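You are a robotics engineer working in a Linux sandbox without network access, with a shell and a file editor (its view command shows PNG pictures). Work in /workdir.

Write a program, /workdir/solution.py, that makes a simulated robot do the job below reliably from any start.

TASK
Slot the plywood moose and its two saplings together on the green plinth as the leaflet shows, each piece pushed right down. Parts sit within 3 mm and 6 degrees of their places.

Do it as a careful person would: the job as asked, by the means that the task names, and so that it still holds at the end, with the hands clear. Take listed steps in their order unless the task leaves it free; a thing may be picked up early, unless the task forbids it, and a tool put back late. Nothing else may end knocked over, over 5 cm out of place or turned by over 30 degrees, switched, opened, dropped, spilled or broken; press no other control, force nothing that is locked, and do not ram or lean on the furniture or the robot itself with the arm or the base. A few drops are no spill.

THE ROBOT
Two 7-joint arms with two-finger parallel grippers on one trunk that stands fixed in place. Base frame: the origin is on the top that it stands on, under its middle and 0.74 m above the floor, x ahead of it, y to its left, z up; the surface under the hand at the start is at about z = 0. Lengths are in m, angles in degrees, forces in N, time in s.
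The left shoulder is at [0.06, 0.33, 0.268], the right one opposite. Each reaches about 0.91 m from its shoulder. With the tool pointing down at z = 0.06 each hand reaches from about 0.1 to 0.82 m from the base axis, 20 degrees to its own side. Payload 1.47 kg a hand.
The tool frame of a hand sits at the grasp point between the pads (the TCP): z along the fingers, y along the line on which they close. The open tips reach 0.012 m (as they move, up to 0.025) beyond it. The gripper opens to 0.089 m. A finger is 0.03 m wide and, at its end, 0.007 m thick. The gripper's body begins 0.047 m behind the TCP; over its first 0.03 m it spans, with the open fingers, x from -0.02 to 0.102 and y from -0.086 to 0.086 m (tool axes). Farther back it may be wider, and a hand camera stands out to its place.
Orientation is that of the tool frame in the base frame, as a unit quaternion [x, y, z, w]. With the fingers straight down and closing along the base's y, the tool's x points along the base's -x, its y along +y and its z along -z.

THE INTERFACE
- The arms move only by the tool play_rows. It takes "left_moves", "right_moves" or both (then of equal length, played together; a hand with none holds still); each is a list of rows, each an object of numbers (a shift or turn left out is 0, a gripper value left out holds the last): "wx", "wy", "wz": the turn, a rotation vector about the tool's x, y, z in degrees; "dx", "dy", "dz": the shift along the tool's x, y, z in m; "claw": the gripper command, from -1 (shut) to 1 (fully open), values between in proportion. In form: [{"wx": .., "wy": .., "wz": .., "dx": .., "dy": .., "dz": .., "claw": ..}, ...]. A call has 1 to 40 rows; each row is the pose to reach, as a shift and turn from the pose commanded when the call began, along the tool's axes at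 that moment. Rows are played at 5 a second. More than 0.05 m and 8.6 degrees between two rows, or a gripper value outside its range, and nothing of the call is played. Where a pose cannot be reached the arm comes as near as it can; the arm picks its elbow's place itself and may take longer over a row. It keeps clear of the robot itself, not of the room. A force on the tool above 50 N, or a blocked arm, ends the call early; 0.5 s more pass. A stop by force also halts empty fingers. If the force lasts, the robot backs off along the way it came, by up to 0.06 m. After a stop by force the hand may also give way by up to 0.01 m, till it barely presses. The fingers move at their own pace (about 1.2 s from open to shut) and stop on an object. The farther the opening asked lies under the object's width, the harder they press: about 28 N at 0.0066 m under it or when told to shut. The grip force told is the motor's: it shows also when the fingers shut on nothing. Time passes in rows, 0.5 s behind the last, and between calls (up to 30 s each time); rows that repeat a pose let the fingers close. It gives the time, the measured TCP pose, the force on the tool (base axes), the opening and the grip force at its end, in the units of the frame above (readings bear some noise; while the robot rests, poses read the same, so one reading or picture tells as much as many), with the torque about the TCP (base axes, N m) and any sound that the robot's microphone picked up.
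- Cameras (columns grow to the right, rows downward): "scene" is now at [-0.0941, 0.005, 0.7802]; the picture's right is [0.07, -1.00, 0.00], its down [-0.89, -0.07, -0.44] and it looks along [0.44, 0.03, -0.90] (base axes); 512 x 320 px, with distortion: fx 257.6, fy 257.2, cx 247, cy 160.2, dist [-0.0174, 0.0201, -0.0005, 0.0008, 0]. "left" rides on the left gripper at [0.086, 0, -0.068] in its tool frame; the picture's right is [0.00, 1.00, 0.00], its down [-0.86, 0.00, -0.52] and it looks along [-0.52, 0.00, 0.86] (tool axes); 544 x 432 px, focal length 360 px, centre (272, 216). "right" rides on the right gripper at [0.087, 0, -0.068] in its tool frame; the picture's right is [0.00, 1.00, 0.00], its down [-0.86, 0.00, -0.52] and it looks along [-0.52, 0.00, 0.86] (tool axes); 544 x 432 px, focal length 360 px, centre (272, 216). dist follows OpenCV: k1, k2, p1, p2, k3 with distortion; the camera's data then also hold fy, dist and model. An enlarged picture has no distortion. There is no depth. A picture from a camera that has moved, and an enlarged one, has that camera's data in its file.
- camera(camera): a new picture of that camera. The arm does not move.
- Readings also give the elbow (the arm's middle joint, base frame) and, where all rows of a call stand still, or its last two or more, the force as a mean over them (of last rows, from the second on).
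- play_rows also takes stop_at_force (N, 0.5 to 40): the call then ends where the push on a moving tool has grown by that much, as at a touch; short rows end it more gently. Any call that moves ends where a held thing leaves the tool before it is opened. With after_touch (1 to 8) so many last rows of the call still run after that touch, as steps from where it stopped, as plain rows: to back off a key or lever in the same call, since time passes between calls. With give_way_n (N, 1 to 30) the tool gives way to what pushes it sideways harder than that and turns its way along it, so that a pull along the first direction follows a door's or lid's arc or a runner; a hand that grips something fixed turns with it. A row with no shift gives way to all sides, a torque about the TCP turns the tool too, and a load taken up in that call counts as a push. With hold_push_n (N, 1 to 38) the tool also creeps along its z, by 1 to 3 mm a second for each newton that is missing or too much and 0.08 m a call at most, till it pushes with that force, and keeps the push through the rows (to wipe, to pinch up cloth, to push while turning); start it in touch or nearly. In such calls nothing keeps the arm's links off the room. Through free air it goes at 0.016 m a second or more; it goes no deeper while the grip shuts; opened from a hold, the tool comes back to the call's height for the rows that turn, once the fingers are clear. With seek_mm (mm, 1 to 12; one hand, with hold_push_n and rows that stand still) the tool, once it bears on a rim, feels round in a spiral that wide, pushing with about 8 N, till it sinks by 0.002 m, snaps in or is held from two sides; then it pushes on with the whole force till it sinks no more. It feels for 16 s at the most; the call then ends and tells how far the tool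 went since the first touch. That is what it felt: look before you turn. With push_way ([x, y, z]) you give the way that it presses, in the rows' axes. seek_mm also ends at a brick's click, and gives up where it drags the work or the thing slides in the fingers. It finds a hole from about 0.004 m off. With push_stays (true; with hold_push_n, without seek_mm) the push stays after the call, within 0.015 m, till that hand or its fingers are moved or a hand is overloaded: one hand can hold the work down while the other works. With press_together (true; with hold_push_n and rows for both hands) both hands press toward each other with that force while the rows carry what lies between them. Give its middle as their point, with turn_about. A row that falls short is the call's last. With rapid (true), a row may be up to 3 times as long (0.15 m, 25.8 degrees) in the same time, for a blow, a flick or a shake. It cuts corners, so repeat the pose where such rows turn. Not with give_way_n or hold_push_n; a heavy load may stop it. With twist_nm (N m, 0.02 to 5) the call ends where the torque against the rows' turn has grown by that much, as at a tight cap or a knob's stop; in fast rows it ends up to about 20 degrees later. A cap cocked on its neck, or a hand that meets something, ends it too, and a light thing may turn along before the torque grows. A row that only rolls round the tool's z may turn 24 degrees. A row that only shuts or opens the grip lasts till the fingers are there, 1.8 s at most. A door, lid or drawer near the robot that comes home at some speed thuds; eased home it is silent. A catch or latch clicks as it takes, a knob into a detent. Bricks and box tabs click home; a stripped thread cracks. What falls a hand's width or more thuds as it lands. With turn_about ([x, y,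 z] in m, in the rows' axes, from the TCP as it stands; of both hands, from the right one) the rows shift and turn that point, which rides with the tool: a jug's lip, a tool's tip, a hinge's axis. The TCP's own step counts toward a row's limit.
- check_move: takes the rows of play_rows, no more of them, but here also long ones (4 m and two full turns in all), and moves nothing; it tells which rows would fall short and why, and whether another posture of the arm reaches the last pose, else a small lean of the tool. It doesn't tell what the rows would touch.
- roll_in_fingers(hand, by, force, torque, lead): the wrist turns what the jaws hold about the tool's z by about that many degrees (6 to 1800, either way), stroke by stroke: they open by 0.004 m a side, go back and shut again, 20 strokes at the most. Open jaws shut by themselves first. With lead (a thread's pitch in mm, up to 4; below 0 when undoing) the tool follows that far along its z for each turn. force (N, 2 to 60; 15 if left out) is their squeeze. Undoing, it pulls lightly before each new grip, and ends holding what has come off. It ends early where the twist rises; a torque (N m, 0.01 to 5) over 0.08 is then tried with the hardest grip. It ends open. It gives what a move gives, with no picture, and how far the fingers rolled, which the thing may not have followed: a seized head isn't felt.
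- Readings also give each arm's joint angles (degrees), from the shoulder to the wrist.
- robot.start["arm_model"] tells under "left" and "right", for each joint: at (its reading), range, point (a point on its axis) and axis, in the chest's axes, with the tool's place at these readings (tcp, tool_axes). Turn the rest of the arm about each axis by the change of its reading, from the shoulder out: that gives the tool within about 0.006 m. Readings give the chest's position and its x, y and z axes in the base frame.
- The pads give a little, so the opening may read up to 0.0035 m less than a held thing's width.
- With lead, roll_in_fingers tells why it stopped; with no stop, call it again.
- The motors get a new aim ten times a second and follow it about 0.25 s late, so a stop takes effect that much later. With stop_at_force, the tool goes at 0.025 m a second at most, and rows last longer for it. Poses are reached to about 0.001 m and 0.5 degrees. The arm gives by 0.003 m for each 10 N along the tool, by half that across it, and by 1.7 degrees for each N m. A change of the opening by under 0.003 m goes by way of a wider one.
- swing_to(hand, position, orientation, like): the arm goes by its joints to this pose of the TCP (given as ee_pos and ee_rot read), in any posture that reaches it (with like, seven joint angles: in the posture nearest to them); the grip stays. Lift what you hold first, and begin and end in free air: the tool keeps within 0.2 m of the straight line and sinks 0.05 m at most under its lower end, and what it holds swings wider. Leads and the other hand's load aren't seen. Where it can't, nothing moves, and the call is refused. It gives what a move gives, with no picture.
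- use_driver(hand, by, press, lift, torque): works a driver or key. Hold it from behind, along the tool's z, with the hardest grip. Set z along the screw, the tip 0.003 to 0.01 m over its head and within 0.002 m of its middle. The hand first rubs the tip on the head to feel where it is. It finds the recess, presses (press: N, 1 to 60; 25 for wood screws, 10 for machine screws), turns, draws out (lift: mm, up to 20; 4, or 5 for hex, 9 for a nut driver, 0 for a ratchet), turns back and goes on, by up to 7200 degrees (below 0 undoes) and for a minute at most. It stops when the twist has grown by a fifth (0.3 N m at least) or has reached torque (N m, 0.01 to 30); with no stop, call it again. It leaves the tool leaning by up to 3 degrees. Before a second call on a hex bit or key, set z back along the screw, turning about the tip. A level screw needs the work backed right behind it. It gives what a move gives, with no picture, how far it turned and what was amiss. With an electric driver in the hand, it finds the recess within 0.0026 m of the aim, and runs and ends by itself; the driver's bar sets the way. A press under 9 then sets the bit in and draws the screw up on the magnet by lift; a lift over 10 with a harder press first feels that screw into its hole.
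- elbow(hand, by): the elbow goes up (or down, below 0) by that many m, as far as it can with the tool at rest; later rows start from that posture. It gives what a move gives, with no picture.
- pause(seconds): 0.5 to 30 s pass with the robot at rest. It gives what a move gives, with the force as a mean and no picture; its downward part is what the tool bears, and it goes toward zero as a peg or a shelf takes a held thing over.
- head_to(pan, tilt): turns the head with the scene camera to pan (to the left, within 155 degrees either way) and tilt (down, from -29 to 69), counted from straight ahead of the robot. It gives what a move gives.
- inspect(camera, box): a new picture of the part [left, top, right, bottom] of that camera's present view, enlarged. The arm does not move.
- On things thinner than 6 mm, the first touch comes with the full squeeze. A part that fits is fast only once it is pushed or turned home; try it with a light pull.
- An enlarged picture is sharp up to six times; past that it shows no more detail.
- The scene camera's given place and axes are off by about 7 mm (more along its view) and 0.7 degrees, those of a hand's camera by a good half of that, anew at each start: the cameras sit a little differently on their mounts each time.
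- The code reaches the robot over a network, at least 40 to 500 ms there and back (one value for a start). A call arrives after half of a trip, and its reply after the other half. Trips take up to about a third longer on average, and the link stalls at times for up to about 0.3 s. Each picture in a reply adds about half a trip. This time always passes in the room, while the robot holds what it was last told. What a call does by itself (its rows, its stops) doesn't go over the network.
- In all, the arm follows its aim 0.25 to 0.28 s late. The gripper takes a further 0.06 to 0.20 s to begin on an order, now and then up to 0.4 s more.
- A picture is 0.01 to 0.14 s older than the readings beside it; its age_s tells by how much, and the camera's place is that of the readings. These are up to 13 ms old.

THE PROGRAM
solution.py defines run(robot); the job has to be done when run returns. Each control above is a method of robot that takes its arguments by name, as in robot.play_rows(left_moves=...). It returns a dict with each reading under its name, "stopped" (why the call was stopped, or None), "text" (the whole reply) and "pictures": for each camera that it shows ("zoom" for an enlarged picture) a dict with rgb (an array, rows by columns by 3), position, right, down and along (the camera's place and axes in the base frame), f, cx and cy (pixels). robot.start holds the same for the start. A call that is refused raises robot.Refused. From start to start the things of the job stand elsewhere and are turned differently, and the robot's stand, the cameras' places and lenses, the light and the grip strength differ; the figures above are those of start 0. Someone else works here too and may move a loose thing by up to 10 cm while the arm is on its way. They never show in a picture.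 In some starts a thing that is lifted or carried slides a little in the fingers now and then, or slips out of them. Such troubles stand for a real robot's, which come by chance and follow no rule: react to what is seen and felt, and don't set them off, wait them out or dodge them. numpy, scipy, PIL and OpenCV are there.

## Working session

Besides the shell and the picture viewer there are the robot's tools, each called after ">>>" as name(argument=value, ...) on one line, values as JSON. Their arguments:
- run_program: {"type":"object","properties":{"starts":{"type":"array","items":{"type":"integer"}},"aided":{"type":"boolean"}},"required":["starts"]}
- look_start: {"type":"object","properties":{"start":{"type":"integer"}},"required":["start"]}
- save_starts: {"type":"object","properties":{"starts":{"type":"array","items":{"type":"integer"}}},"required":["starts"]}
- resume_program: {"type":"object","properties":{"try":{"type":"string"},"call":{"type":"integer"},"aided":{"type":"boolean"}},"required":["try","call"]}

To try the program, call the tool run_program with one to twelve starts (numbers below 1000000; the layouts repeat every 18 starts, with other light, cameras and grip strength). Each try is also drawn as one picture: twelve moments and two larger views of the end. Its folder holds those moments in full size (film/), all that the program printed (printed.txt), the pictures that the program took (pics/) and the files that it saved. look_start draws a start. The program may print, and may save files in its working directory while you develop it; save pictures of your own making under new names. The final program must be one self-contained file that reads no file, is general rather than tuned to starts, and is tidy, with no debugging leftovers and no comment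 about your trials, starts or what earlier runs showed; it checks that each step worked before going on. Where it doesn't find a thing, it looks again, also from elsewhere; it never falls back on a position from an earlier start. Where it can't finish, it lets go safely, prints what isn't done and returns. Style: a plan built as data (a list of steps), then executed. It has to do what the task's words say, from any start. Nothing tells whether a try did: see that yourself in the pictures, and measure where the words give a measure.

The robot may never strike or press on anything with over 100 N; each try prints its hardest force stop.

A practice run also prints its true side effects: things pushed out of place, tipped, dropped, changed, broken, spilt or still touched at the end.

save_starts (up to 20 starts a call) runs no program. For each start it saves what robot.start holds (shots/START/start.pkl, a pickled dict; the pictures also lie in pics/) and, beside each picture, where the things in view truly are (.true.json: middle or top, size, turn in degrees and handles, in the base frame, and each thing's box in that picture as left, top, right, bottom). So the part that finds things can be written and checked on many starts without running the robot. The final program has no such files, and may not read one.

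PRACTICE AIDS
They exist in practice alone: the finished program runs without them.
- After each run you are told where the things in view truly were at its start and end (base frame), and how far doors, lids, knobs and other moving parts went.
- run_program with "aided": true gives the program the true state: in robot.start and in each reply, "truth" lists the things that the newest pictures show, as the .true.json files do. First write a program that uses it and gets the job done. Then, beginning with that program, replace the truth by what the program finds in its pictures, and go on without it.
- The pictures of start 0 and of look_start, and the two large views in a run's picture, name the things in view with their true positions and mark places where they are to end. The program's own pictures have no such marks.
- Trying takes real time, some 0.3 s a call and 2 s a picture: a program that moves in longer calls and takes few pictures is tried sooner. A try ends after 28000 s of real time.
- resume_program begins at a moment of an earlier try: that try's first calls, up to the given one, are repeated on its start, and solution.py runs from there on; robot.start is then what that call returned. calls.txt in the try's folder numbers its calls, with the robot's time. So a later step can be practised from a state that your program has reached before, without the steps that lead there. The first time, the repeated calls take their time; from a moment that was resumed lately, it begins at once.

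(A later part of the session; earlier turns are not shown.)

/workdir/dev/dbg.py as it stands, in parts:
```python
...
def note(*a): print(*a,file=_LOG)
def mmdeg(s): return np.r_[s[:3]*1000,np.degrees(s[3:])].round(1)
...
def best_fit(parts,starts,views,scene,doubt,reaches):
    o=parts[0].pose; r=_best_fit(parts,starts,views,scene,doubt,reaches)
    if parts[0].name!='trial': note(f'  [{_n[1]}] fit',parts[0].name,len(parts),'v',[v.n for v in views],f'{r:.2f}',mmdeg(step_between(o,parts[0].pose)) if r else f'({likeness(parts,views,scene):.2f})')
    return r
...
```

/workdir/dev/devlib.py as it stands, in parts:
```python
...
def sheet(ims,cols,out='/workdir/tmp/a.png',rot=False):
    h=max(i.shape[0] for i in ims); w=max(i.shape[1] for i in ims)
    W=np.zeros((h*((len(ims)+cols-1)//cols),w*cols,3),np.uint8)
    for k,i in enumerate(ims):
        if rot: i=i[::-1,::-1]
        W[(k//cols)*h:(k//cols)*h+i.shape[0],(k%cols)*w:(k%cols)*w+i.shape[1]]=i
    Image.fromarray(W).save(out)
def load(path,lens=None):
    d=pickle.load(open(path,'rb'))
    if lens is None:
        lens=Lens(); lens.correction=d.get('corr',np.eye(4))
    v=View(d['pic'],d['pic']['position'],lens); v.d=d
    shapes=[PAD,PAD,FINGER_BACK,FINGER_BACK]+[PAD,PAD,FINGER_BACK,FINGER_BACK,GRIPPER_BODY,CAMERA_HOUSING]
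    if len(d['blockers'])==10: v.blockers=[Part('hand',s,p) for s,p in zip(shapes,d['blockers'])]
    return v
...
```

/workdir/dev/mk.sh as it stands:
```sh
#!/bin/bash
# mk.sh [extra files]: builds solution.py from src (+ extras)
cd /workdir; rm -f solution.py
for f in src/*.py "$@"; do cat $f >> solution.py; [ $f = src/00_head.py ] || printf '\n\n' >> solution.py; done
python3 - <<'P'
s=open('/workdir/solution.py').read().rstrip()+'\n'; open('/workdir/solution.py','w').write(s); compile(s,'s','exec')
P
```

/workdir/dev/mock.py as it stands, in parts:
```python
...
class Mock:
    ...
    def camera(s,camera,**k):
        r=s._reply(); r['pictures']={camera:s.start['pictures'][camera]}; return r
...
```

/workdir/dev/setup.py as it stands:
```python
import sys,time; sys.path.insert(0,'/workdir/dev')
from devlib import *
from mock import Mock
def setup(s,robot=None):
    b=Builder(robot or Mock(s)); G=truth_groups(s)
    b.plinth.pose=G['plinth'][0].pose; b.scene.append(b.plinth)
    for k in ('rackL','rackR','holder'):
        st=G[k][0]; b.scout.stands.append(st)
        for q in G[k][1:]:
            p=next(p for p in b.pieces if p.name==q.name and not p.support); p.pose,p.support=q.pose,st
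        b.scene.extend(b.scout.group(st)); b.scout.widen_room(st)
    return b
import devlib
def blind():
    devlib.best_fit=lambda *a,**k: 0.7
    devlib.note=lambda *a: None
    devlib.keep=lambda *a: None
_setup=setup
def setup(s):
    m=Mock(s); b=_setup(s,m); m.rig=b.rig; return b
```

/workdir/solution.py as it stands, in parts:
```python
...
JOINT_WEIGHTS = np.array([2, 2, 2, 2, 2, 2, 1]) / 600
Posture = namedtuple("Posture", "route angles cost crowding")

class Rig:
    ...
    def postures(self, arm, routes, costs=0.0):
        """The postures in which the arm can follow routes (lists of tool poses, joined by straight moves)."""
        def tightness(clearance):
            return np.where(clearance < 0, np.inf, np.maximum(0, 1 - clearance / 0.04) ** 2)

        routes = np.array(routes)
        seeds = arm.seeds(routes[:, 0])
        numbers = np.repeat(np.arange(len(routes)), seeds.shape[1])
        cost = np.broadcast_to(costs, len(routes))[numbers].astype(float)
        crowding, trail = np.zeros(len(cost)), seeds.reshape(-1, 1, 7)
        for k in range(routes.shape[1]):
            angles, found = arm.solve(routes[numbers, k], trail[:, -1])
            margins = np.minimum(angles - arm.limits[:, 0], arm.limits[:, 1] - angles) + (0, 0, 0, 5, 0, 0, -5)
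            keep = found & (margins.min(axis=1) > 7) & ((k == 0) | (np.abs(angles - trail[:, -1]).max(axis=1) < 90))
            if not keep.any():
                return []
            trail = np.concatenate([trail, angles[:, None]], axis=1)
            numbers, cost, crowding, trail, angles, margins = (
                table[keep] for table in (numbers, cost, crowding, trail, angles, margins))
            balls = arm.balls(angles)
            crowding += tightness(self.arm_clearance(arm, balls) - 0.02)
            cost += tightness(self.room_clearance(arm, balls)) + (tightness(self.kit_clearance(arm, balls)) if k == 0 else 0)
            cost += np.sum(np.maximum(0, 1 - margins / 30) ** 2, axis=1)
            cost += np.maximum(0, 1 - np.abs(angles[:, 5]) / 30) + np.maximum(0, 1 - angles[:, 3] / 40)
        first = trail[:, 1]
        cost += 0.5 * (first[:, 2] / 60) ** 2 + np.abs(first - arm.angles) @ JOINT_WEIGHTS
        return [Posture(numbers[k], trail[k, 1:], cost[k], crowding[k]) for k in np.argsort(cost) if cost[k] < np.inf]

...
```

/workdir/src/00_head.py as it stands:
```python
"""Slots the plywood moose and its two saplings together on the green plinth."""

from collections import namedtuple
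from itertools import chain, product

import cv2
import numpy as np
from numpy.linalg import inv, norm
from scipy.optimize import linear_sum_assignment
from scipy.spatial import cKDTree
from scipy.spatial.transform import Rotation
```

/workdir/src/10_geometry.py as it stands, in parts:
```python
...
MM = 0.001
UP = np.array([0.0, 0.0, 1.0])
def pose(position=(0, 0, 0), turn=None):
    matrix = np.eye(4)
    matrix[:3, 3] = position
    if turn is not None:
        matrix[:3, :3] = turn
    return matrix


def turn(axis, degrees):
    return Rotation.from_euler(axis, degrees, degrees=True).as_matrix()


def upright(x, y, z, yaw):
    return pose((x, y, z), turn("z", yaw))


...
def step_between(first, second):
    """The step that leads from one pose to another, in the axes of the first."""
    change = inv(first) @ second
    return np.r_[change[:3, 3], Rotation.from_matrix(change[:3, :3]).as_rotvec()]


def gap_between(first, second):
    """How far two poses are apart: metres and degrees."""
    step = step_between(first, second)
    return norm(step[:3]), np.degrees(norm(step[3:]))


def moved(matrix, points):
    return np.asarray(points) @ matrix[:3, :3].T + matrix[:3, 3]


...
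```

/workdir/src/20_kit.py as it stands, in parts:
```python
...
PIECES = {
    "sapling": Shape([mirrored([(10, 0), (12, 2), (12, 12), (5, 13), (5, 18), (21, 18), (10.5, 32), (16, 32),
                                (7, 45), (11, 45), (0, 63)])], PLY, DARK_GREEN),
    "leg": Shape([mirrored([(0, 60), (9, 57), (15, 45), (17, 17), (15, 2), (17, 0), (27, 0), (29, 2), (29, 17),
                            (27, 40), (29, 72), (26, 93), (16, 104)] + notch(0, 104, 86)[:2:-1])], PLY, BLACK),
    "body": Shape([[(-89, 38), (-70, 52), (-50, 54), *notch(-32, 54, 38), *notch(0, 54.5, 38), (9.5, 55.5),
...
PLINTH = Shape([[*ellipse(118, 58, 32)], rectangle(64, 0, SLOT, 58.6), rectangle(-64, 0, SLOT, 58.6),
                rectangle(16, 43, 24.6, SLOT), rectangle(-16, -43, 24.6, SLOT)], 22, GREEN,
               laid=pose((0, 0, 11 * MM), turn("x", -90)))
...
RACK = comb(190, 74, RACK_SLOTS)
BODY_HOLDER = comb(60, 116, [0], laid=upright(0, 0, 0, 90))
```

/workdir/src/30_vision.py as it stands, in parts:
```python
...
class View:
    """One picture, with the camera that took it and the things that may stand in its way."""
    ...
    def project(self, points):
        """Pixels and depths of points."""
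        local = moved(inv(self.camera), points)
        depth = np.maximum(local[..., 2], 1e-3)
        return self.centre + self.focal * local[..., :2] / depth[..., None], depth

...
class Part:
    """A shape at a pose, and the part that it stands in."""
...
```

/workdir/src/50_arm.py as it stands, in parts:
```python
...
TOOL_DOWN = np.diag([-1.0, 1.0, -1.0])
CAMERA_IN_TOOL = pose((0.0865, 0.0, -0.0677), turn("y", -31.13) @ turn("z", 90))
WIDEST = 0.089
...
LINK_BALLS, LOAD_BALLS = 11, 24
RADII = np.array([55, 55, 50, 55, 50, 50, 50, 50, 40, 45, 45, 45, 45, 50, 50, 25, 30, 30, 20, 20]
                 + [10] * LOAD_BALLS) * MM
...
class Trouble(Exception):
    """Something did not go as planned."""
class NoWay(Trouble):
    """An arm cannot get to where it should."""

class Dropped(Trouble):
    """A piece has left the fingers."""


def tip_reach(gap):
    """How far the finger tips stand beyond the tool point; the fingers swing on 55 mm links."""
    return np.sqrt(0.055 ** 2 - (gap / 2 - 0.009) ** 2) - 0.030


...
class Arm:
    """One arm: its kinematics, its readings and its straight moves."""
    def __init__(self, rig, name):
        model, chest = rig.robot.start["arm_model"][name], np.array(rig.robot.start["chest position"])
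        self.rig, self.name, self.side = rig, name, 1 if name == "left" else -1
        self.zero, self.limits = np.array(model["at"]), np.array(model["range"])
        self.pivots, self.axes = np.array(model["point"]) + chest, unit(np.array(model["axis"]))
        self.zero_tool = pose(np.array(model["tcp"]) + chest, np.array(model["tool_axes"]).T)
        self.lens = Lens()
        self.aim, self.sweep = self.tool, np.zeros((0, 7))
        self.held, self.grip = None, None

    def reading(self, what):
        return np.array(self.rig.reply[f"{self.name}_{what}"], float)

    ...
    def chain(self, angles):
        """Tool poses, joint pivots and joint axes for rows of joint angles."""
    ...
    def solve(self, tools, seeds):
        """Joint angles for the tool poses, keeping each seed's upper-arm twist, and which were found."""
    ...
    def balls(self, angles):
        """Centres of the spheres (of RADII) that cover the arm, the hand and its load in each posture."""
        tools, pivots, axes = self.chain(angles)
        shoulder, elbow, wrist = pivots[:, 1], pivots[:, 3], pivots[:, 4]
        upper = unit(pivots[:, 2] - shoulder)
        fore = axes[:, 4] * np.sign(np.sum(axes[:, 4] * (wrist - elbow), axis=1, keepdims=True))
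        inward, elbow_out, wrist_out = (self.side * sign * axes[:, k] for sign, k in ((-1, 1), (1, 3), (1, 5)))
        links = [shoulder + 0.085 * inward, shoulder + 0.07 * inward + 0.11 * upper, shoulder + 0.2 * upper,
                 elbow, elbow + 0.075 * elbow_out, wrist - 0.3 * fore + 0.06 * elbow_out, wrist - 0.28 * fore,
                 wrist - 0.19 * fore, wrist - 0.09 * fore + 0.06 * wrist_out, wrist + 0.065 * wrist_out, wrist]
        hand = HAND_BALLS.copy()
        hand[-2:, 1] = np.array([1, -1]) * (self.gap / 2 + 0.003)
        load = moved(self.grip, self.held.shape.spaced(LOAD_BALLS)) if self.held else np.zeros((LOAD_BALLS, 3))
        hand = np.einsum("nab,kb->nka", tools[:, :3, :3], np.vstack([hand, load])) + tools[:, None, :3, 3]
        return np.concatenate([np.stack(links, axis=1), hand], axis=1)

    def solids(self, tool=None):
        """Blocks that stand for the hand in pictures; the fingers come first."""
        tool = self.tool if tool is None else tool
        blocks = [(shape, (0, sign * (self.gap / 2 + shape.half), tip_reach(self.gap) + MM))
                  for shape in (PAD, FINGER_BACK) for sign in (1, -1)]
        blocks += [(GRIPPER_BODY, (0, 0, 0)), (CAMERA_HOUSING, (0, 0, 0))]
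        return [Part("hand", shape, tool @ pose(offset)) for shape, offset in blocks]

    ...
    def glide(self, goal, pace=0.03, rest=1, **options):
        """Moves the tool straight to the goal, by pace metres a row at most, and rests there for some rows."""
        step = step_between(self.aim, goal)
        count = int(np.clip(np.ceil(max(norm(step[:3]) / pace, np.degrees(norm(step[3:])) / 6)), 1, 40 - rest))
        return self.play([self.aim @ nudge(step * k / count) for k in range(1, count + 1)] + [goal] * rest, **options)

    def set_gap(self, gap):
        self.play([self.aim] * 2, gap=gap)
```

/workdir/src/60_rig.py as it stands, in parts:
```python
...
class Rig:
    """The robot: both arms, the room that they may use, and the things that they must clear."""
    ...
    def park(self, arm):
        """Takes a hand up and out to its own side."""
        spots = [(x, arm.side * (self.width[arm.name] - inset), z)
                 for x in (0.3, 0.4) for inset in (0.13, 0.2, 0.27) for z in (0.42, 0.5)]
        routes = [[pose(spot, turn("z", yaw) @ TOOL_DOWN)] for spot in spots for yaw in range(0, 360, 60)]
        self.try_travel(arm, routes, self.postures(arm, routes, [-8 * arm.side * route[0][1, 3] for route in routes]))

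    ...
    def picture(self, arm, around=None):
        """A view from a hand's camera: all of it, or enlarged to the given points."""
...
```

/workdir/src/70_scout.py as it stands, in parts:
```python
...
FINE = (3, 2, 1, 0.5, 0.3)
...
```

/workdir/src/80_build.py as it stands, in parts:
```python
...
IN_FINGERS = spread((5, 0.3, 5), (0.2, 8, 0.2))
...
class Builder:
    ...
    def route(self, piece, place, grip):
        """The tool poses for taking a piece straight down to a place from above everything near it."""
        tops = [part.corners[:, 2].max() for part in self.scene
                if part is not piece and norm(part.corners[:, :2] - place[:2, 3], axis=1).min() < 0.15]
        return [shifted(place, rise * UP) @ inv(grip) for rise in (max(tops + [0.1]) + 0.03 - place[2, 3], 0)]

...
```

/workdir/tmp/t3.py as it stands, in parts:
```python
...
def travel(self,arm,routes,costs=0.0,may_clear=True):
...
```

View /workdir/tmp/a.png

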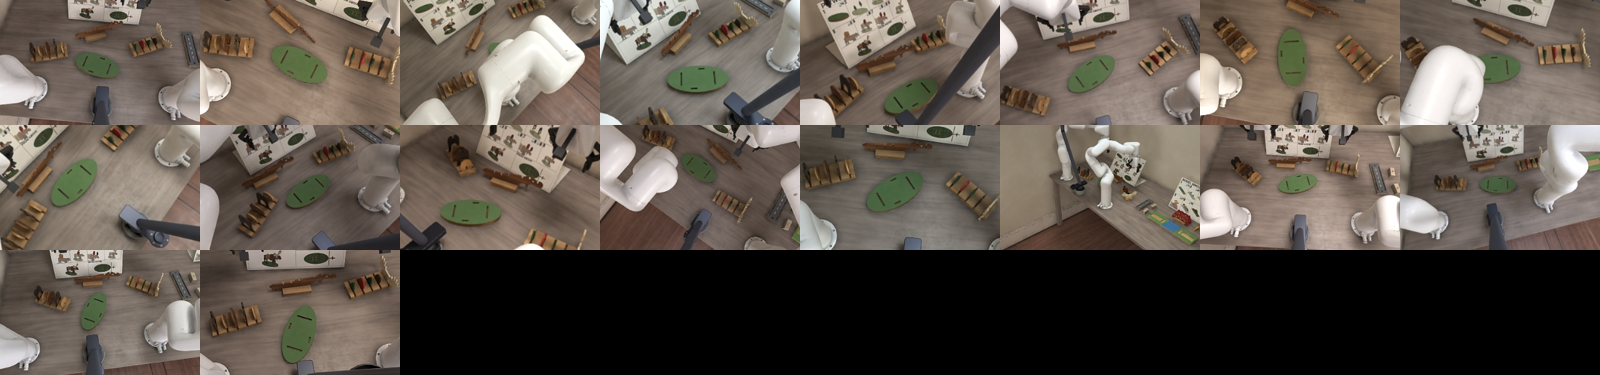

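```bash
cd /workdir; cat >> dev/devlib.py <<'P'
SHAPES=dict(PIECES,plinth=PLINTH,rack=RACK,holder=BODY_HOLDER)
def scene_of(v): return [Part(n,SHAPES[n],p) for n,p in v.d['scene']]
def views_of(run):
    vs=[load(f) for f in sorted(glob.glob(run+'/v*.pkl'))]
    for k,v in enumerate(vs): v.lens.cast=v.d['cast']; v.n=k+1
    return vs
def face_map(v,part,scale=6,margin=8,side=None):
    """the view rectified onto the part's camera-facing face, with the outline drawn"""
    sh=part.shape; lo,hi=sh.low/MM-margin,sh.high/MM+margin
    y=np.sign(moved(inv(part.pose),v.camera[:3,3])[1])*sh.half
    X,Z=np.meshgrid(np.arange(lo[0],hi[0],1/scale),np.arange(hi[1],lo[1],-1/scale))
    px,_=v.project(moved(part.pose,np.dstack([X*MM,X*0+y,Z*MM])))
    im=cv2.remap(np.clip(255*(v.rgb/255)**(1/1.6),0,255).astype(np.uint8),px.astype(np.float32),None,cv2.INTER_CUBIC)
    for x,z in sh.rim/MM: cv2.circle(im,(int(round((x-lo[0])*scale)),int(round((hi[1]-z)*scale))),1,(0,255,255),-1)
    return im
P
grep -A12 "STEP.*\(scarf\|muzzle\)" runs/013_start3/log.txt | grep "fit \(scarf\|muzzle\)"; grep "fit \(scarf\|muzzle\|antlers\)" runs/013_start0/log.txt
cat > tmp/t5.py <<'P'
import sys; sys.path.insert(0,'dev')
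from setup import *
ims=[]
for name in ('scarf','muzzle'):
  for run in ('runs/013_start0','runs/013_start3','runs/013_start1'):
    vs=views_of(run); c=[]
    for v in vs:
        for p in scene_of(v):
            if p.name==name and 0.14<p.pose[2,3]<0.17 and norm(v.d['tool'][:3,3]-p.pose[:3,3])>0.09: c.append((v,p))
    v,p=c[0]; nxt=[q for q in scene_of(vs[v.n+1]) if q.name==name][0]
    if best_fit([p],[p.pose],[v],[],IN_FINGERS,FINE): ims.append(face_map(v,p,7))
sheet(ims,3)
P
python3 tmp/t5.py
```

```text
  [303] fit scarf 1 v [97] 0.91 [ 0.2 -0.2  0.  -0.3  0.   0.3]
  [305] fit scarf 1 v [98] 0.91 [-0.2 -0.1  0.  -0.   0.  -0.1]
  [314] fit scarf 1 v [99, 100] 0.70 [ 1.7 -0.1 -2.6  0.1 -0.3 -0. ]
  [318] fit scarf 1 v [101, 102] 0.78 [-0.2  0.1  0.1  0.1  0.1  0. ]
  [330] fit muzzle 1 v [106] 0.58 [ 0.2  0.7  0.   0.9 -0.   0.1]
  [332] fit muzzle 1 v [107] 0.61 [-0.2  0.2  0.1  0.3  0.   0.1]
  [341] fit muzzle 1 v [108, 109] 0.79 [ 1.  -0.2  0.8 -0.  -0.3 -0.1]
  [345] fit muzzle 1 v [110, 111] 0.82 [ 0.2 -0.   0.1 -0.  -0.1  0. ]
  [277] fit scarf 1 v [89] 0.90 [ 0.4 -0.3  0.  -0.4  0.1  0.3]
  [279] fit scarf 1 v [90] 0.92 [-0.  -0.   0.   0.  -0.  -0.1]
  [289] fit scarf 1 v [91, 92] 0.65 [ 0.8  0.1 -0.3 -0.1  0.1 -0. ]
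  [293] fit scarf 1 v [93, 94] 0.76 [-0.1  0.   0.1  0.   0.1 -0. ]
  [298] fit scarf 1 v [95, 96] 0.62 [-0.2  0.1 -0.4  0.  -0.2 -0. ]
  [302] fit scarf 1 v [97] 0.78 [ 0.1  0.4  0.3  0.4 -0.  -0.7]
  [306] fit muzzle 1 v [98] 0.76 [-0.1  0.1  0.   0.1 -0.1 -0.3]
  [308] fit muzzle 1 v [99] 0.68 [-0.3 -0.1  0.   0.  -0.1  0. ]
  [319] fit muzzle 1 v [100, 101] 0.40 [ 0.  -0.1  0.8 -0.   0.2 -0. ]
  [323] fit muzzle 1 v [102, 103] 0.55 [ 0.2 -0.1  0.3 -0.  -0.3 -0.1]
  [328] fit muzzle 1 v [104, 105] 0.48 [ 0.4  0.1  0.1  0.   0.1 -0. ]
  [332] fit muzzle 1 v [106] 0.43 [ 0.3  0.5  0.2 -0.8  0.4  0.5]
  [335] fit antlers 1 v [107] 0.84 [-0.  -0.1  0.  -0.1 -0.1 -0. ]
  [337] fit antlers 1 v [108] 0.84 [-0.1 -0.   0.1 -0.   0.  -0. ]
  [347] fit antlers 1 v [109, 110] 0.61 [ 1.3  0.1 -0.8 -0.1  0.  -0.2]
  [351] fit antlers 1 v [111, 112] 0.68 [-0.3  0.1  0.2  0.   0.2  0.1]
  [356] fit antlers 1 v [113, 114] 0.67 [-0.3 -0.1 -0.   0.  -0.1 -0.2]
  [360] fit antlers 1 v [115] 0.67 [ 0.   1.   1.9 -0.2 -0.   0. ]
```

View /workdir/tmp/a.png

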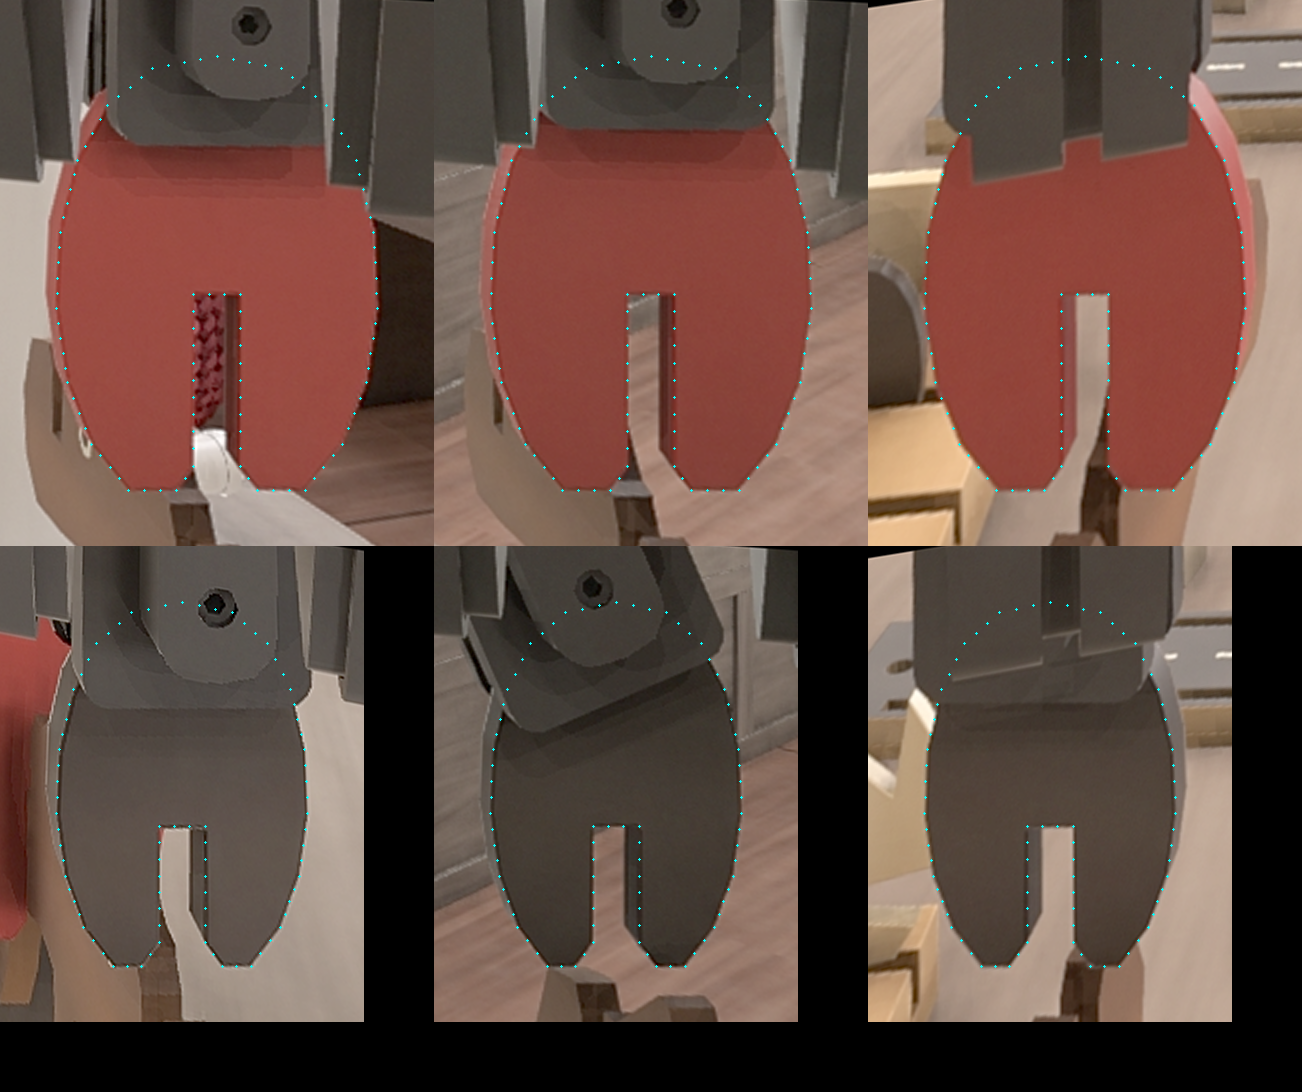

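```bash
cd /workdir; for s in 0 3; do awk '/STEP.*scarf/{f=1} f' runs/013_start$s/log.txt | grep -E "^STEP|^down|^push|^seated|^released" | cut -c1-110; done; grep -h "^down\|^push" runs/013_start1/log.txt | head -16 | cut -c1-100
```

```text
STEP Step(piece='scarf', seat=(92, 0, 110, 90), depth=44, hold=(0, 51), push=2)
down None [-0.2 -1.  -0.6 -0.3  0.2  0.3] [0.  0.  1.5]
push None [-0.2 -1.  -0.5 -0.3  0.2  0.3] [0.3 0.  1.4]
seated [-0.4 -0.7 -0.8 -0.2 -0.   0.1]
released [-0.3 -0.3 -0.5  0.2 -0.1 -0.7]
STEP Step(piece='muzzle', seat=(158, 0, 118, 90), depth=37, hold=(0, 42), push=2)
down None [-0.7  0.5 -0.1  0.   0.1 -0.2] [-0.8 -0.4  0.2]
push None [-1.1  0.5 -2.6  0.1  0.2 -0.2] [-0.1 -1.2  1.8]
seated [ 0.   0.7 -3.1 -0.1  0.4 -0.6]
released [ 0.3  1.3 -2.9 -0.8  0.7 -0.1]
STEP Step(piece='antlers', seat=(124, 0, 132, 90), depth=34, hold=(0, 38), push=2)
down None [-0.7 -0.8 -0.8  0.1  0.2 -0.1] [0.2 0.6 0.1]
push None [-0.6 -0.9 -1.9  0.1  0.2 -0.1] [ 0.4 -0.7  1.7]
seated [ 0.2  0.5 -1.9  0.1  0.1 -1.1]
released [ 0.3  1.5  0.  -0.   0.1 -1.1]
STEP Step(piece='scarf', seat=(92, 0, 110, 90), depth=44, hold=(0, 51), push=2)
down None [-0.5 -0.3 -0.2 -0.  -0.  -0.1] [-1.6  0.1 -0.1]
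push None [-0.3  0.  -1.  -0.  -0.  -0.1] [-0.8 -0.6  2.5]
seated [ 0.1 -0.2 -1.  -0.1 -0.  -0.5]
released [ 0.2  0.3 -0.8 -0.3 -0.3 -0.6]
STEP Step(piece='muzzle', seat=(158, 0, 118, 90), depth=37, hold=(0, 42), push=2)
down None [-0.7 -0.4 -0.3  0.1 -0.2 -0.2] [-1.6 -0.1  0.3]
push None [ 1.4 -0.4 -3.1  0.1 -0.2 -0.2] [-0.2 -0.8  2.2]
seated [ 0.4  0.6 -3.7  0.1 -0.   0.2]
released [ 0.8  0.4 -3.   0.5  0.7  0.5]
STEP Step(piece='antlers', seat=(124, 0, 132, 90), depth=34, hold=(0, 38), push=2)
down None [-0.3  0.1 -0.9  0.1 -0.1 -0.2] [-0.1  0.4  0.8]
push None [-0.3  0.2 -2.4  0.1 -0.1 -0.2] [-0.1  0.7  2. ]
seated [ 0.3  0.8 -2.   0.3 -0.1 -0.5]
released [-0.7 -0.6 -0.4  0.1  0.2  0.1]
down None [ 0.4 -0.2 -0.9  1.1  0.4 -0.1] [-0.2  0.3  1. ]
push None [-0.1 -0.2 -1.   1.1  0.4 -0.1] [-1.1 -1.   4.4]
down None [-0.4 -1.3 -0.2  1.  -0.2  0.1] [ 0.4 -0.3  3.2]
push None [-0.5 -1.3 -0.2  1.  -0.2  0.1] [-1.3 -2.2  5. ]
down None [ 2.1  0.1 -1.   0.6  0.1 -0.3] [-0.8 -2.7  9.9]
push None [ 2.1  0.1 -0.9  1.  -0.1 -0.4] [-0.6 -3.5  4.4]
down None [-0.1  0.6 -0.1  0.1  0.1  0.1] [-0.2  0.3  1.2]
push None [-0.3  0.5 -0.1 -0.   0.1  0.2] [-1.3  0.3  5.5]
down None [ 0.5 -0.2 -0.2 -0.1 -0.  -0. ] [-0.3  0.8  2.8]
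push None [ 1.  -0.  -0.3 -0.1 -0.  -0. ] [-0.4 -0.2  5. ]
down None [ 0.3 -0.5  1.  -0.2 -0.   0.1] [-0.7 -0.5  4.8]
push None [ 0.9 -1.4  1.  -0.3 -0.   0.1] [0.6 0.4 4.6]
down None [-0.2  0.3  1.1  0.1 -0.1  0.2] [ 2.  -0.1  2.3]
push None [ 0.  -0.8  0.8  0.  -0.1  0.2] [0.1 0.  4.4]
down None [-0.3 -0.6 -0.3 -0.2  0.1 -0. ] [0.  0.  1.5]
push None [-0.3 -0.6 -0.3 -0.2  0.1 -0. ] [-0.3 -0.6  3.2]
```

```bash
cd /workdir; cat > dev/e5.py <<'P'
def run(robot):
    rig=Rig(robot); L,R=rig.arms['left'],rig.arms['right']
    P=pose((0.3,0.0,0.27),turn('x',45))      # piece frame: z toward the right arm and up, y toward the left arm and up
    for w,zc,top in ((0.054,0.030,0.057),(0.036,0.022,0.042)):
        giver=P@pose((0,-0.0025,zc),np.c_[(0,0,-1.),(1.,0,0),(0,-1.,0)])@pose((0,0,-tip_reach(w)))
        taker=P@pose((0,0,top),TOOL_DOWN)@pose((0,0,-tip_reach(0.006)))
        R.set_gap(0.022); L.set_gap(w)
        rig.park(R)
        rig.travel(L,[[giver]])
        rig.travel(R,[[taker@pose((0,0,-0.12))]],may_clear=False)
        for back in (0.06,0.03,0.015,0.0,-0.005,-0.01):
            goal=taker@pose((0,0,-back)); st=R.glide(goal,pace=0.01,rest=3)
            note(w,back,st,mmdeg(step_between(goal,R.tool)),mmdeg(step_between(giver,L.tool)),R.reading('contact_force'),rig.reply['text'][-300:] if st or gap_between(goal,R.tool)[0]>0.003 else '')
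        R.set_gap(0.006); note('closed',R.gap,R.reading('contact_force'))
        rig.picture(L); rig.picture(R)
        R.glide(taker@pose((0,0,-0.12)))
P
dev/mk.sh dev/dbg.py dev/e5.py
```

```text
(no output)
```

>>> run_program(starts=[0], aided=true)

```text
start 0: the program crashed; ended at 12 s after 5 calls; force stops 0; side effects: none; picture: runs/014_start0/film.png
truly, at the start (base frame, m): oval plinth middle [0.202, 0.037, 0.011], turned 75.0 degrees; leg piece middle [0.238, 0.364, 0.064], turned -75.0 degrees; leg piece middle [0.267, 0.253, 0.064], turned -75.0 degrees; belly rib middle [0.247, 0.331, 0.046], turned -75.0 degrees; belly rib middle [0.276, 0.22, 0.046], turned -75.0 degrees; shoulder rib middle [0.256, 0.294, 0.055], turned -75.0 degrees; moose scarf middle [0.323, -0.193, 0.043], turned -68.0 degrees; antler piece middle [0.367, -0.299, 0.056], turned -68.0 degrees; moose muzzle middle [0.352, -0.264, 0.038], turned -68.0 degrees; fir sapling middle [0.309, -0.158, 0.044], turned -68.0 degrees; fir sapling middle [0.338, -0.228, 0.044], turned -68.0 degrees; moose body middle [0.396, 0.039, 0.055], turned -70.0 degrees; leaflet middle [0.584, 0.017, 0.133], turned -92.0 degrees; narrow slotted holder middle [0.387, 0.063, 0.013], turned -70.0 degrees; slotted holder middle [0.338, -0.228, 0.013], turned -68.0 degrees; slotted holder middle [0.256, 0.294, 0.013], turned -75.0 degrees
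truly, at the end (base frame, m): oval plinth middle [0.202, 0.037, 0.011], turned 75.0 degrees; leg piece middle [0.238, 0.364, 0.064], turned -75.0 degrees; leg piece middle [0.267, 0.253, 0.064], turned -75.0 degrees; belly rib middle [0.247, 0.331, 0.046], turned -75.0 degrees; belly rib middle [0.276, 0.22, 0.046], turned -75.0 degrees; shoulder rib middle [0.256, 0.294, 0.055], turned -75.0 degrees; moose scarf middle [0.323, -0.193, 0.043], turned -68.0 degrees; antler piece middle [0.367, -0.299, 0.056], turned -68.0 degrees; moose muzzle middle [0.352, -0.264, 0.038], turned -68.0 degrees; fir sapling middle [0.309, -0.158, 0.044], turned -68.0 degrees; fir sapling middle [0.338, -0.228, 0.044], turned -68.0 degrees; moose body middle [0.396, 0.039, 0.055], turned -70.0 degrees; narrow slotted holder middle [0.387, 0.063, 0.013], turned -70.0 degrees; leaflet middle [0.584, 0.017, 0.133], turned -92.0 degrees; slotted holder middle [0.338, -0.228, 0.013], turned -68.0 degrees; slotted holder middle [0.256, 0.294, 0.013], turned -75.0 degrees
Traceback (most recent call last):
  File "solution.py", line 1313, in run
    rig.travel(R,[[taker@pose((0,0,-0.12))]],may_clear=False)
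    ~~~~~~~~~~^^^^^^^^^^^^^^^^^^^^^^^^^^^^^^^^^^^^^^^^^^^^^^^
  File "solution.py", line 816, in travel
    raise NoWay(f"the {arm.name} arm finds no clear way")
<run_path>.NoWay: the right arm finds no clear way
```

```bash
cd /workdir; cp -r src tmp/src_v1; cat > src/55_room.py <<'P'
# ---------------------------------------------------------------- room to move

CAMERA_POST = np.linspace((0.02, 0.0, 0.08), (-0.14, 0.0, 0.85), 16)
JOINT_WEIGHTS = np.array([2, 2, 2, 2, 2, 2, 1]) / 600
Posture = namedtuple("Posture", "route angles cost crowding")


def tightness(clearance):
    return np.where(clearance < 0, np.inf, np.maximum(0, 1 - clearance / 0.04) ** 2)


class Room:
    """The space that one arm may use at present; planned are postures that the other arm is about to take."""

    def __init__(self, rig, arm, planned=()):
        self.rig, self.arm, other = rig, arm, rig.other(arm)
        self.standing = self.trees(other, other.angles[None])
        self.planned = self.trees(other, np.vstack([other.angles, *planned]))
        self.foot, self.other_foot = (cKDTree(np.linspace(each.pivots[0] * (1, 1, 0), each.pivots[0], 8))
                                      for each in (arm, other))
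        self.post = cKDTree(CAMERA_POST)
        resting = [part for part in rig.scene if part not in (arm.held, other.held)]
        self.kit = cKDTree(np.vstack([-UP] + [moved(part.pose, part.shape.points[::8]) for part in resting]))

    @staticmethod
    def trees(arm, angles):
        balls = arm.balls(angles)
        return [(cKDTree(balls[:, RADII == radius].reshape(-1, 3)), radius) for radius in np.unique(RADII)]

    def wall_clearance(self, balls):
        """How far each posture keeps from the walls, the leaflet, the table, the camera post and the arms' feet."""
        x, y, z = balls.transpose(2, 0, 1)
        width, leaflet = self.rig.width, np.maximum(0.9 * (self.rig.front + 0.45 * z - x), z - 0.28)
        room = np.minimum.reduce([width["left"] - y, width["right"] + y, leaflet, 0.66 - x, z + 0.02,
                                  self.post.query(balls)[0] - 0.05, self.other_foot.query(balls)[0] - 0.075])
        room[:, LINK_BALLS:] = np.minimum(room[:, LINK_BALLS:], self.foot.query(balls[:, LINK_BALLS:])[0] - 0.05)
        return (room - RADII).min(axis=1)

    def arm_clearance(self, balls, trees=None):
        """How far each posture keeps from the other arm."""
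        gaps = np.min([tree.query(balls)[0] - radius for tree, radius in trees or self.standing], axis=0)
        return (gaps - RADII[:balls.shape[1]]).min(axis=1)

    def kit_clearance(self, balls):
        """How far each posture keeps from the things on the table."""
        return (self.kit.query(balls, distance_upper_bound=0.2)[0] - RADII).min(axis=1)

    def postures(self, routes, costs=0.0, meeting=False):
        """The postures in which the arm can follow routes (lists of tool poses, joined by straight moves).

        At a meeting, the route takes the hand right up to the other.
        """
        arm, routes = self.arm, np.array(routes)
        seeds = arm.seeds(routes[:, 0])
        numbers = np.repeat(np.arange(len(routes)), seeds.shape[1])
        cost = np.broadcast_to(costs, len(routes))[numbers].astype(float)
        crowding, trail = np.zeros(len(cost)), seeds.reshape(-1, 1, 7)
        for k in range(routes.shape[1]):
            angles, found = arm.solve(routes[numbers, k], trail[:, -1])
            margins = np.minimum(angles - arm.limits[:, 0], arm.limits[:, 1] - angles) + (0, 0, 0, 5, 0, 0, -5)
            keep = found & (margins.min(axis=1) > 7) & ((k == 0) | (np.abs(angles - trail[:, -1]).max(axis=1) < 90))
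            if not keep.any():
                return []
            trail = np.concatenate([trail, angles[:, None]], axis=1)
            numbers, cost, crowding, trail, angles, margins = (
                table[keep] for table in (numbers, cost, crowding, trail, angles, margins))
            balls = arm.balls(angles)
            crowding += tightness(self.arm_clearance(balls[:, :LINK_BALLS + 2] if meeting and k else balls, self.planned) - 0.015)
            cost += tightness(self.wall_clearance(balls)) + tightness(self.kit_clearance(balls) if k == 0 else 1)
            cost += np.sum(np.maximum(0, 1 - margins / 30) ** 2, axis=1)
            cost += np.maximum(0, 1 - np.abs(angles[:, 5]) / 30) + np.maximum(0, 1 - angles[:, 3] / 40)
        first = trail[:, 1]
        cost += 0.5 * (first[:, 2] / 60) ** 2 + 2 * (np.abs(first[:, 4]) > 100) + np.abs(first - arm.angles) @ JOINT_WEIGHTS
        return [Posture(numbers[k], trail[k, 1:], cost[k], crowding[k]) for k in np.argsort(cost) if cost[k] < np.inf]

    def spare(self, angles):
        """For each posture, its clearances beyond those needed for a swing."""
        balls = self.arm.balls(angles)
        return np.c_[self.wall_clearance(balls), self.kit_clearance(balls) - 0.02, self.arm_clearance(balls) - 0.01]

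    def is_clear(self, start, end):
        """Whether a swing between two postures keeps clear, or at least is nowhere tighter than at its ends."""
        angles = np.linspace(start, end, 8 + int(np.abs(end - start).max() / 6))
        path = self.arm.chain(angles)[0][:, :3, 3]
        straight = np.linspace(path[0], path[-1], len(path))
        if path[:, 2].min() < straight[:, 2].min() - 0.04 or cKDTree(straight).query(path)[0].max() > 0.18:
            return False
        spare = self.spare(angles)
        return bool(np.all(spare >= np.minimum(0, spare[[0, -1]].min(axis=0) - 0.003)))

    def detour(self, end):
        """One or two postures by way of which clear swings lead to the end, or None."""
        start, limits, dice = self.arm.angles, self.arm.limits, np.random.default_rng(0)
        vias = start + (end - start) * dice.uniform(-0.1, 1.1, (300, 1)) - (0, 0, 0, 20, 0, 0, 0)
        vias = np.clip(vias + dice.normal(size=vias.shape) * (25, 15, 25, 25, 10, 25, 30), limits[:, 0] + 12, limits[:, 1] - 12)
        vias = vias[(self.spare(vias).min(axis=1) > 0.005) & (vias[:, 5] > 15)]
        reached, leading = [], []
        for via in sorted(vias, key=lambda via: (np.abs(via - start) + np.abs(via - end)) @ JOINT_WEIGHTS)[:80]:
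            out, on = self.is_clear(start, via), self.is_clear(via, end)
            if out and on:
                return [via]
            (reached if out else leading if on else []).append(via)
        return next((list(pair) for pair in product(reached[:12], leading[:12]) if self.is_clear(*pair)), None)

    def ways(self, postures):
        """Postures to which a clear way leads, the best first, each with the postures to go by."""
        postures = sorted((each for each in postures if each.crowding < np.inf), key=lambda each: each.cost + each.crowding)
        for batch in (postures[:6], postures[6:30], postures[30::10]):
            yield from ((each, []) for each in batch if self.is_clear(self.arm.angles, each.angles[0]))
            detours = ((each, self.detour(each.angles[0])) for each in batch[:3])
            yield from ((each, vias) for each, vias in detours if vias)
P
cat > src/60_rig.py <<'P'
# ---------------------------------------------------------------- the robot


class Rig:
    """The robot: both arms, the bounds that they keep within, and the things that they must clear."""

    def __init__(self, robot):
        self.robot, self.reply = robot, robot.start
        self.arms = {name: Arm(self, name) for name in ("left", "right")}
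        self.scene = []
        self.width = {name: abs(arm.pivots[0, 1]) + 0.14 for name, arm in self.arms.items()}
        self.front = 0.40

    def call(self, control, **arguments):
        """Uses one of the robot's controls, and notices if a held piece is lost."""
        try:
            reply = getattr(self.robot, control)(**arguments)
        except self.robot.Refused as refusal:
            raise NoWay(f"{control} was refused: {refusal}") from refusal
        if "left_ee_pos" in reply:
            self.reply = reply
        for arm in self.arms.values():
            if arm.held and arm.gap < arm.grip.width - 4.5 * MM:
                piece, arm.held = arm.held, None
                piece.pose = arm.tool @ arm.grip.pose
                raise Trouble(f"the {piece.name} slipped out of the fingers")
            if arm.held:
                arm.held.pose = arm.tool @ arm.grip.pose
        return reply

    def other(self, arm):
        return self.arms["right" if arm.name == "left" else "left"]

    def nearest_first(self, point):
        return sorted(self.arms.values(), key=lambda arm: -arm.side * point[1])

    def swing(self, arm, angles, tool=None):
        tool = arm.chain(angles[None])[0][0] if tool is None else tool
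        reply = self.call("swing_to", hand=arm.name, position=tool[:3, 3].tolist(), like=angles.tolist(),
                          orientation=Rotation.from_matrix(tool[:3, :3]).as_quat().tolist())
        if reply["stopped"] or gap_between(arm.tool, tool)[0] > 0.01:
            raise Trouble(f"the {arm.name} arm was stopped on its way: {reply['stopped']}")
        arm.aim = tool

    def try_travel(self, room, routes, postures):
        """Swings to the best of the postures to which a way is found, and gives that posture."""
        for posture, vias in islice(room.ways(postures), 12):
            try:
                for via in vias:
                    self.swing(room.arm, via)
                self.swing(room.arm, posture.angles[0], routes[posture.route][0])
            except NoWay:
                continue
            return posture
        return None

    def park(self, arm, planned=()):
        """Takes a hand up and out to its own side, clear of the postures planned for the other arm."""
        room, foot = Room(self, arm, planned), arm.pivots[0] * (1, 1, 0)
        routes = [[upright(*foot, bearing) @ upright(radius, 0, height, yaw) @ pose(turn=TOOL_DOWN)]
                  for bearing in range(-100, 101, 20) for radius in (0.22, 0.34) for height in (0.42, 0.56)
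                  for yaw in (-110, 0, 110)]
        return self.try_travel(room, routes, room.postures(routes, [-5 * arm.side * route[0][1, 3] for route in routes]))

    def travel(self, arm, routes, costs=0.0, planned=(), may_clear=True, meeting=False):
        """Swings the arm to the start of the best of the routes, after clearing the other arm away if that helps."""
        def attempt(leeway=np.inf):
            room = Room(self, arm, planned)
            postures = room.postures(routes, costs, meeting)
            if postures and min(each.cost + each.crowding for each in postures) <= postures[0].cost + leeway:
                return postures, self.try_travel(room, routes, postures)
            return postures, None

        postures, posture = attempt(1.5 if may_clear else np.inf)
        for wanted in postures[:15:3] if may_clear else []:
            for sweep in (np.linspace(arm.angles, wanted.angles[0], 6), wanted.angles):
                if posture is None and self.park(self.other(arm), [sweep, wanted.angles]):
                    posture = attempt()[1]
        posture = posture or attempt()[1]
        if posture is None:
            raise NoWay(f"the {arm.name} arm finds no clear way")
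        return posture

    def aim_camera(self, arm, target, distances, headings, pitches, cost_of=lambda eye: 0.0, **options):
        """Takes a hand to where its camera looks at the target; the values listed first are preferred."""
        routes, costs = [], []
        for (i, distance), (j, heading), (k, pitch) in product(*map(enumerate, (distances, headings, pitches))):
            tools = [gaze(target, distance, heading, pitch, roll) for roll in (0, 180)]
            cost = cost_of((tools[0] @ CAMERA_IN_TOOL)[:3, 3]) + i / len(distances) + j / len(headings) + k / len(pitches)
            for tool in tools:
                routes.append([tool])
                costs.append(cost if tool[2, 3] > 0.14 else np.inf)
        self.travel(arm, routes, costs, **options)
        if not arm.held and arm.gap < WIDEST - 5 * MM:
            arm.set_gap(WIDEST)
        else:
            self.call("pause", seconds=0.5)

    def picture(self, arm, around=None):
        """A view from a hand's camera: all of it, or enlarged to the given points."""
        box = None if around is None else self.frame(arm, around)
        if box is None:
            reply = self.call("camera", camera=arm.name)
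        else:
            reply = self.call("inspect", camera=arm.name, box=box)
        blockers = arm.solids()[:4] + self.other(arm).solids()
        return View(next(iter(reply["pictures"].values())), (arm.tool @ CAMERA_IN_TOOL)[:3, 3], arm.lens, blockers)

    def frame(self, arm, points):
        """The box of the camera's picture that holds the points, if that is worth enlarging."""
        picture = self.robot.start["pictures"][arm.name]
        size = np.array(picture["rgb"].shape[1::-1])
        local = moved(inv(arm.tool @ CAMERA_IN_TOOL @ arm.lens.correction), points)
        pixels = (picture["cx"], picture["cy"]) + picture["f"] * local[:, :2] / np.maximum(local[:, 2:], 0.02)
        low, high = np.clip(pixels.min(axis=0) - 12, 0, size), np.clip(pixels.max(axis=0) + 12, 0, size)
        share = max(np.max((high - low) / size), 1 / 6)
        if share > 0.9:
            return None
        corner = np.clip((low + high - share * size) / 2, 0, size * (1 - share))
        return [int(value) for value in np.r_[corner, corner + share * size]]


def gaze(target, distance, heading, pitch, roll=0):
    """The tool pose whose camera looks at the target along a heading, pitch degrees downward."""
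    axes = turn("z", heading) @ turn("y", 90 + pitch) @ turn("z", 90 + roll)
    return pose(np.asarray(target) - distance * axes[:, 2], axes) @ inv(CAMERA_IN_TOOL)
P
python3 - <<'P'
s=open('/workdir/src/00_head.py').read().replace("from itertools import chain, product","from itertools import chain, islice, product"); open('/workdir/src/00_head.py','w').write(s)
s=open('/workdir/src/50_arm.py').read()
s=s.replace('''class Dropped(Trouble):
    """A piece has left the fingers."""


''','')
s=s.replace("        self.aim, self.sweep = self.tool, np.zeros((0, 7))\n        self.held, self.grip = None, None\n","        self.aim, self.held, self.grip = self.tool, None, None\n")
s=s.replace("moved(self.grip, self.held","moved(self.grip.pose, self.held")
open('/workdir/src/50_arm.py','w').write(s)
P
```

```text
(no output)
```

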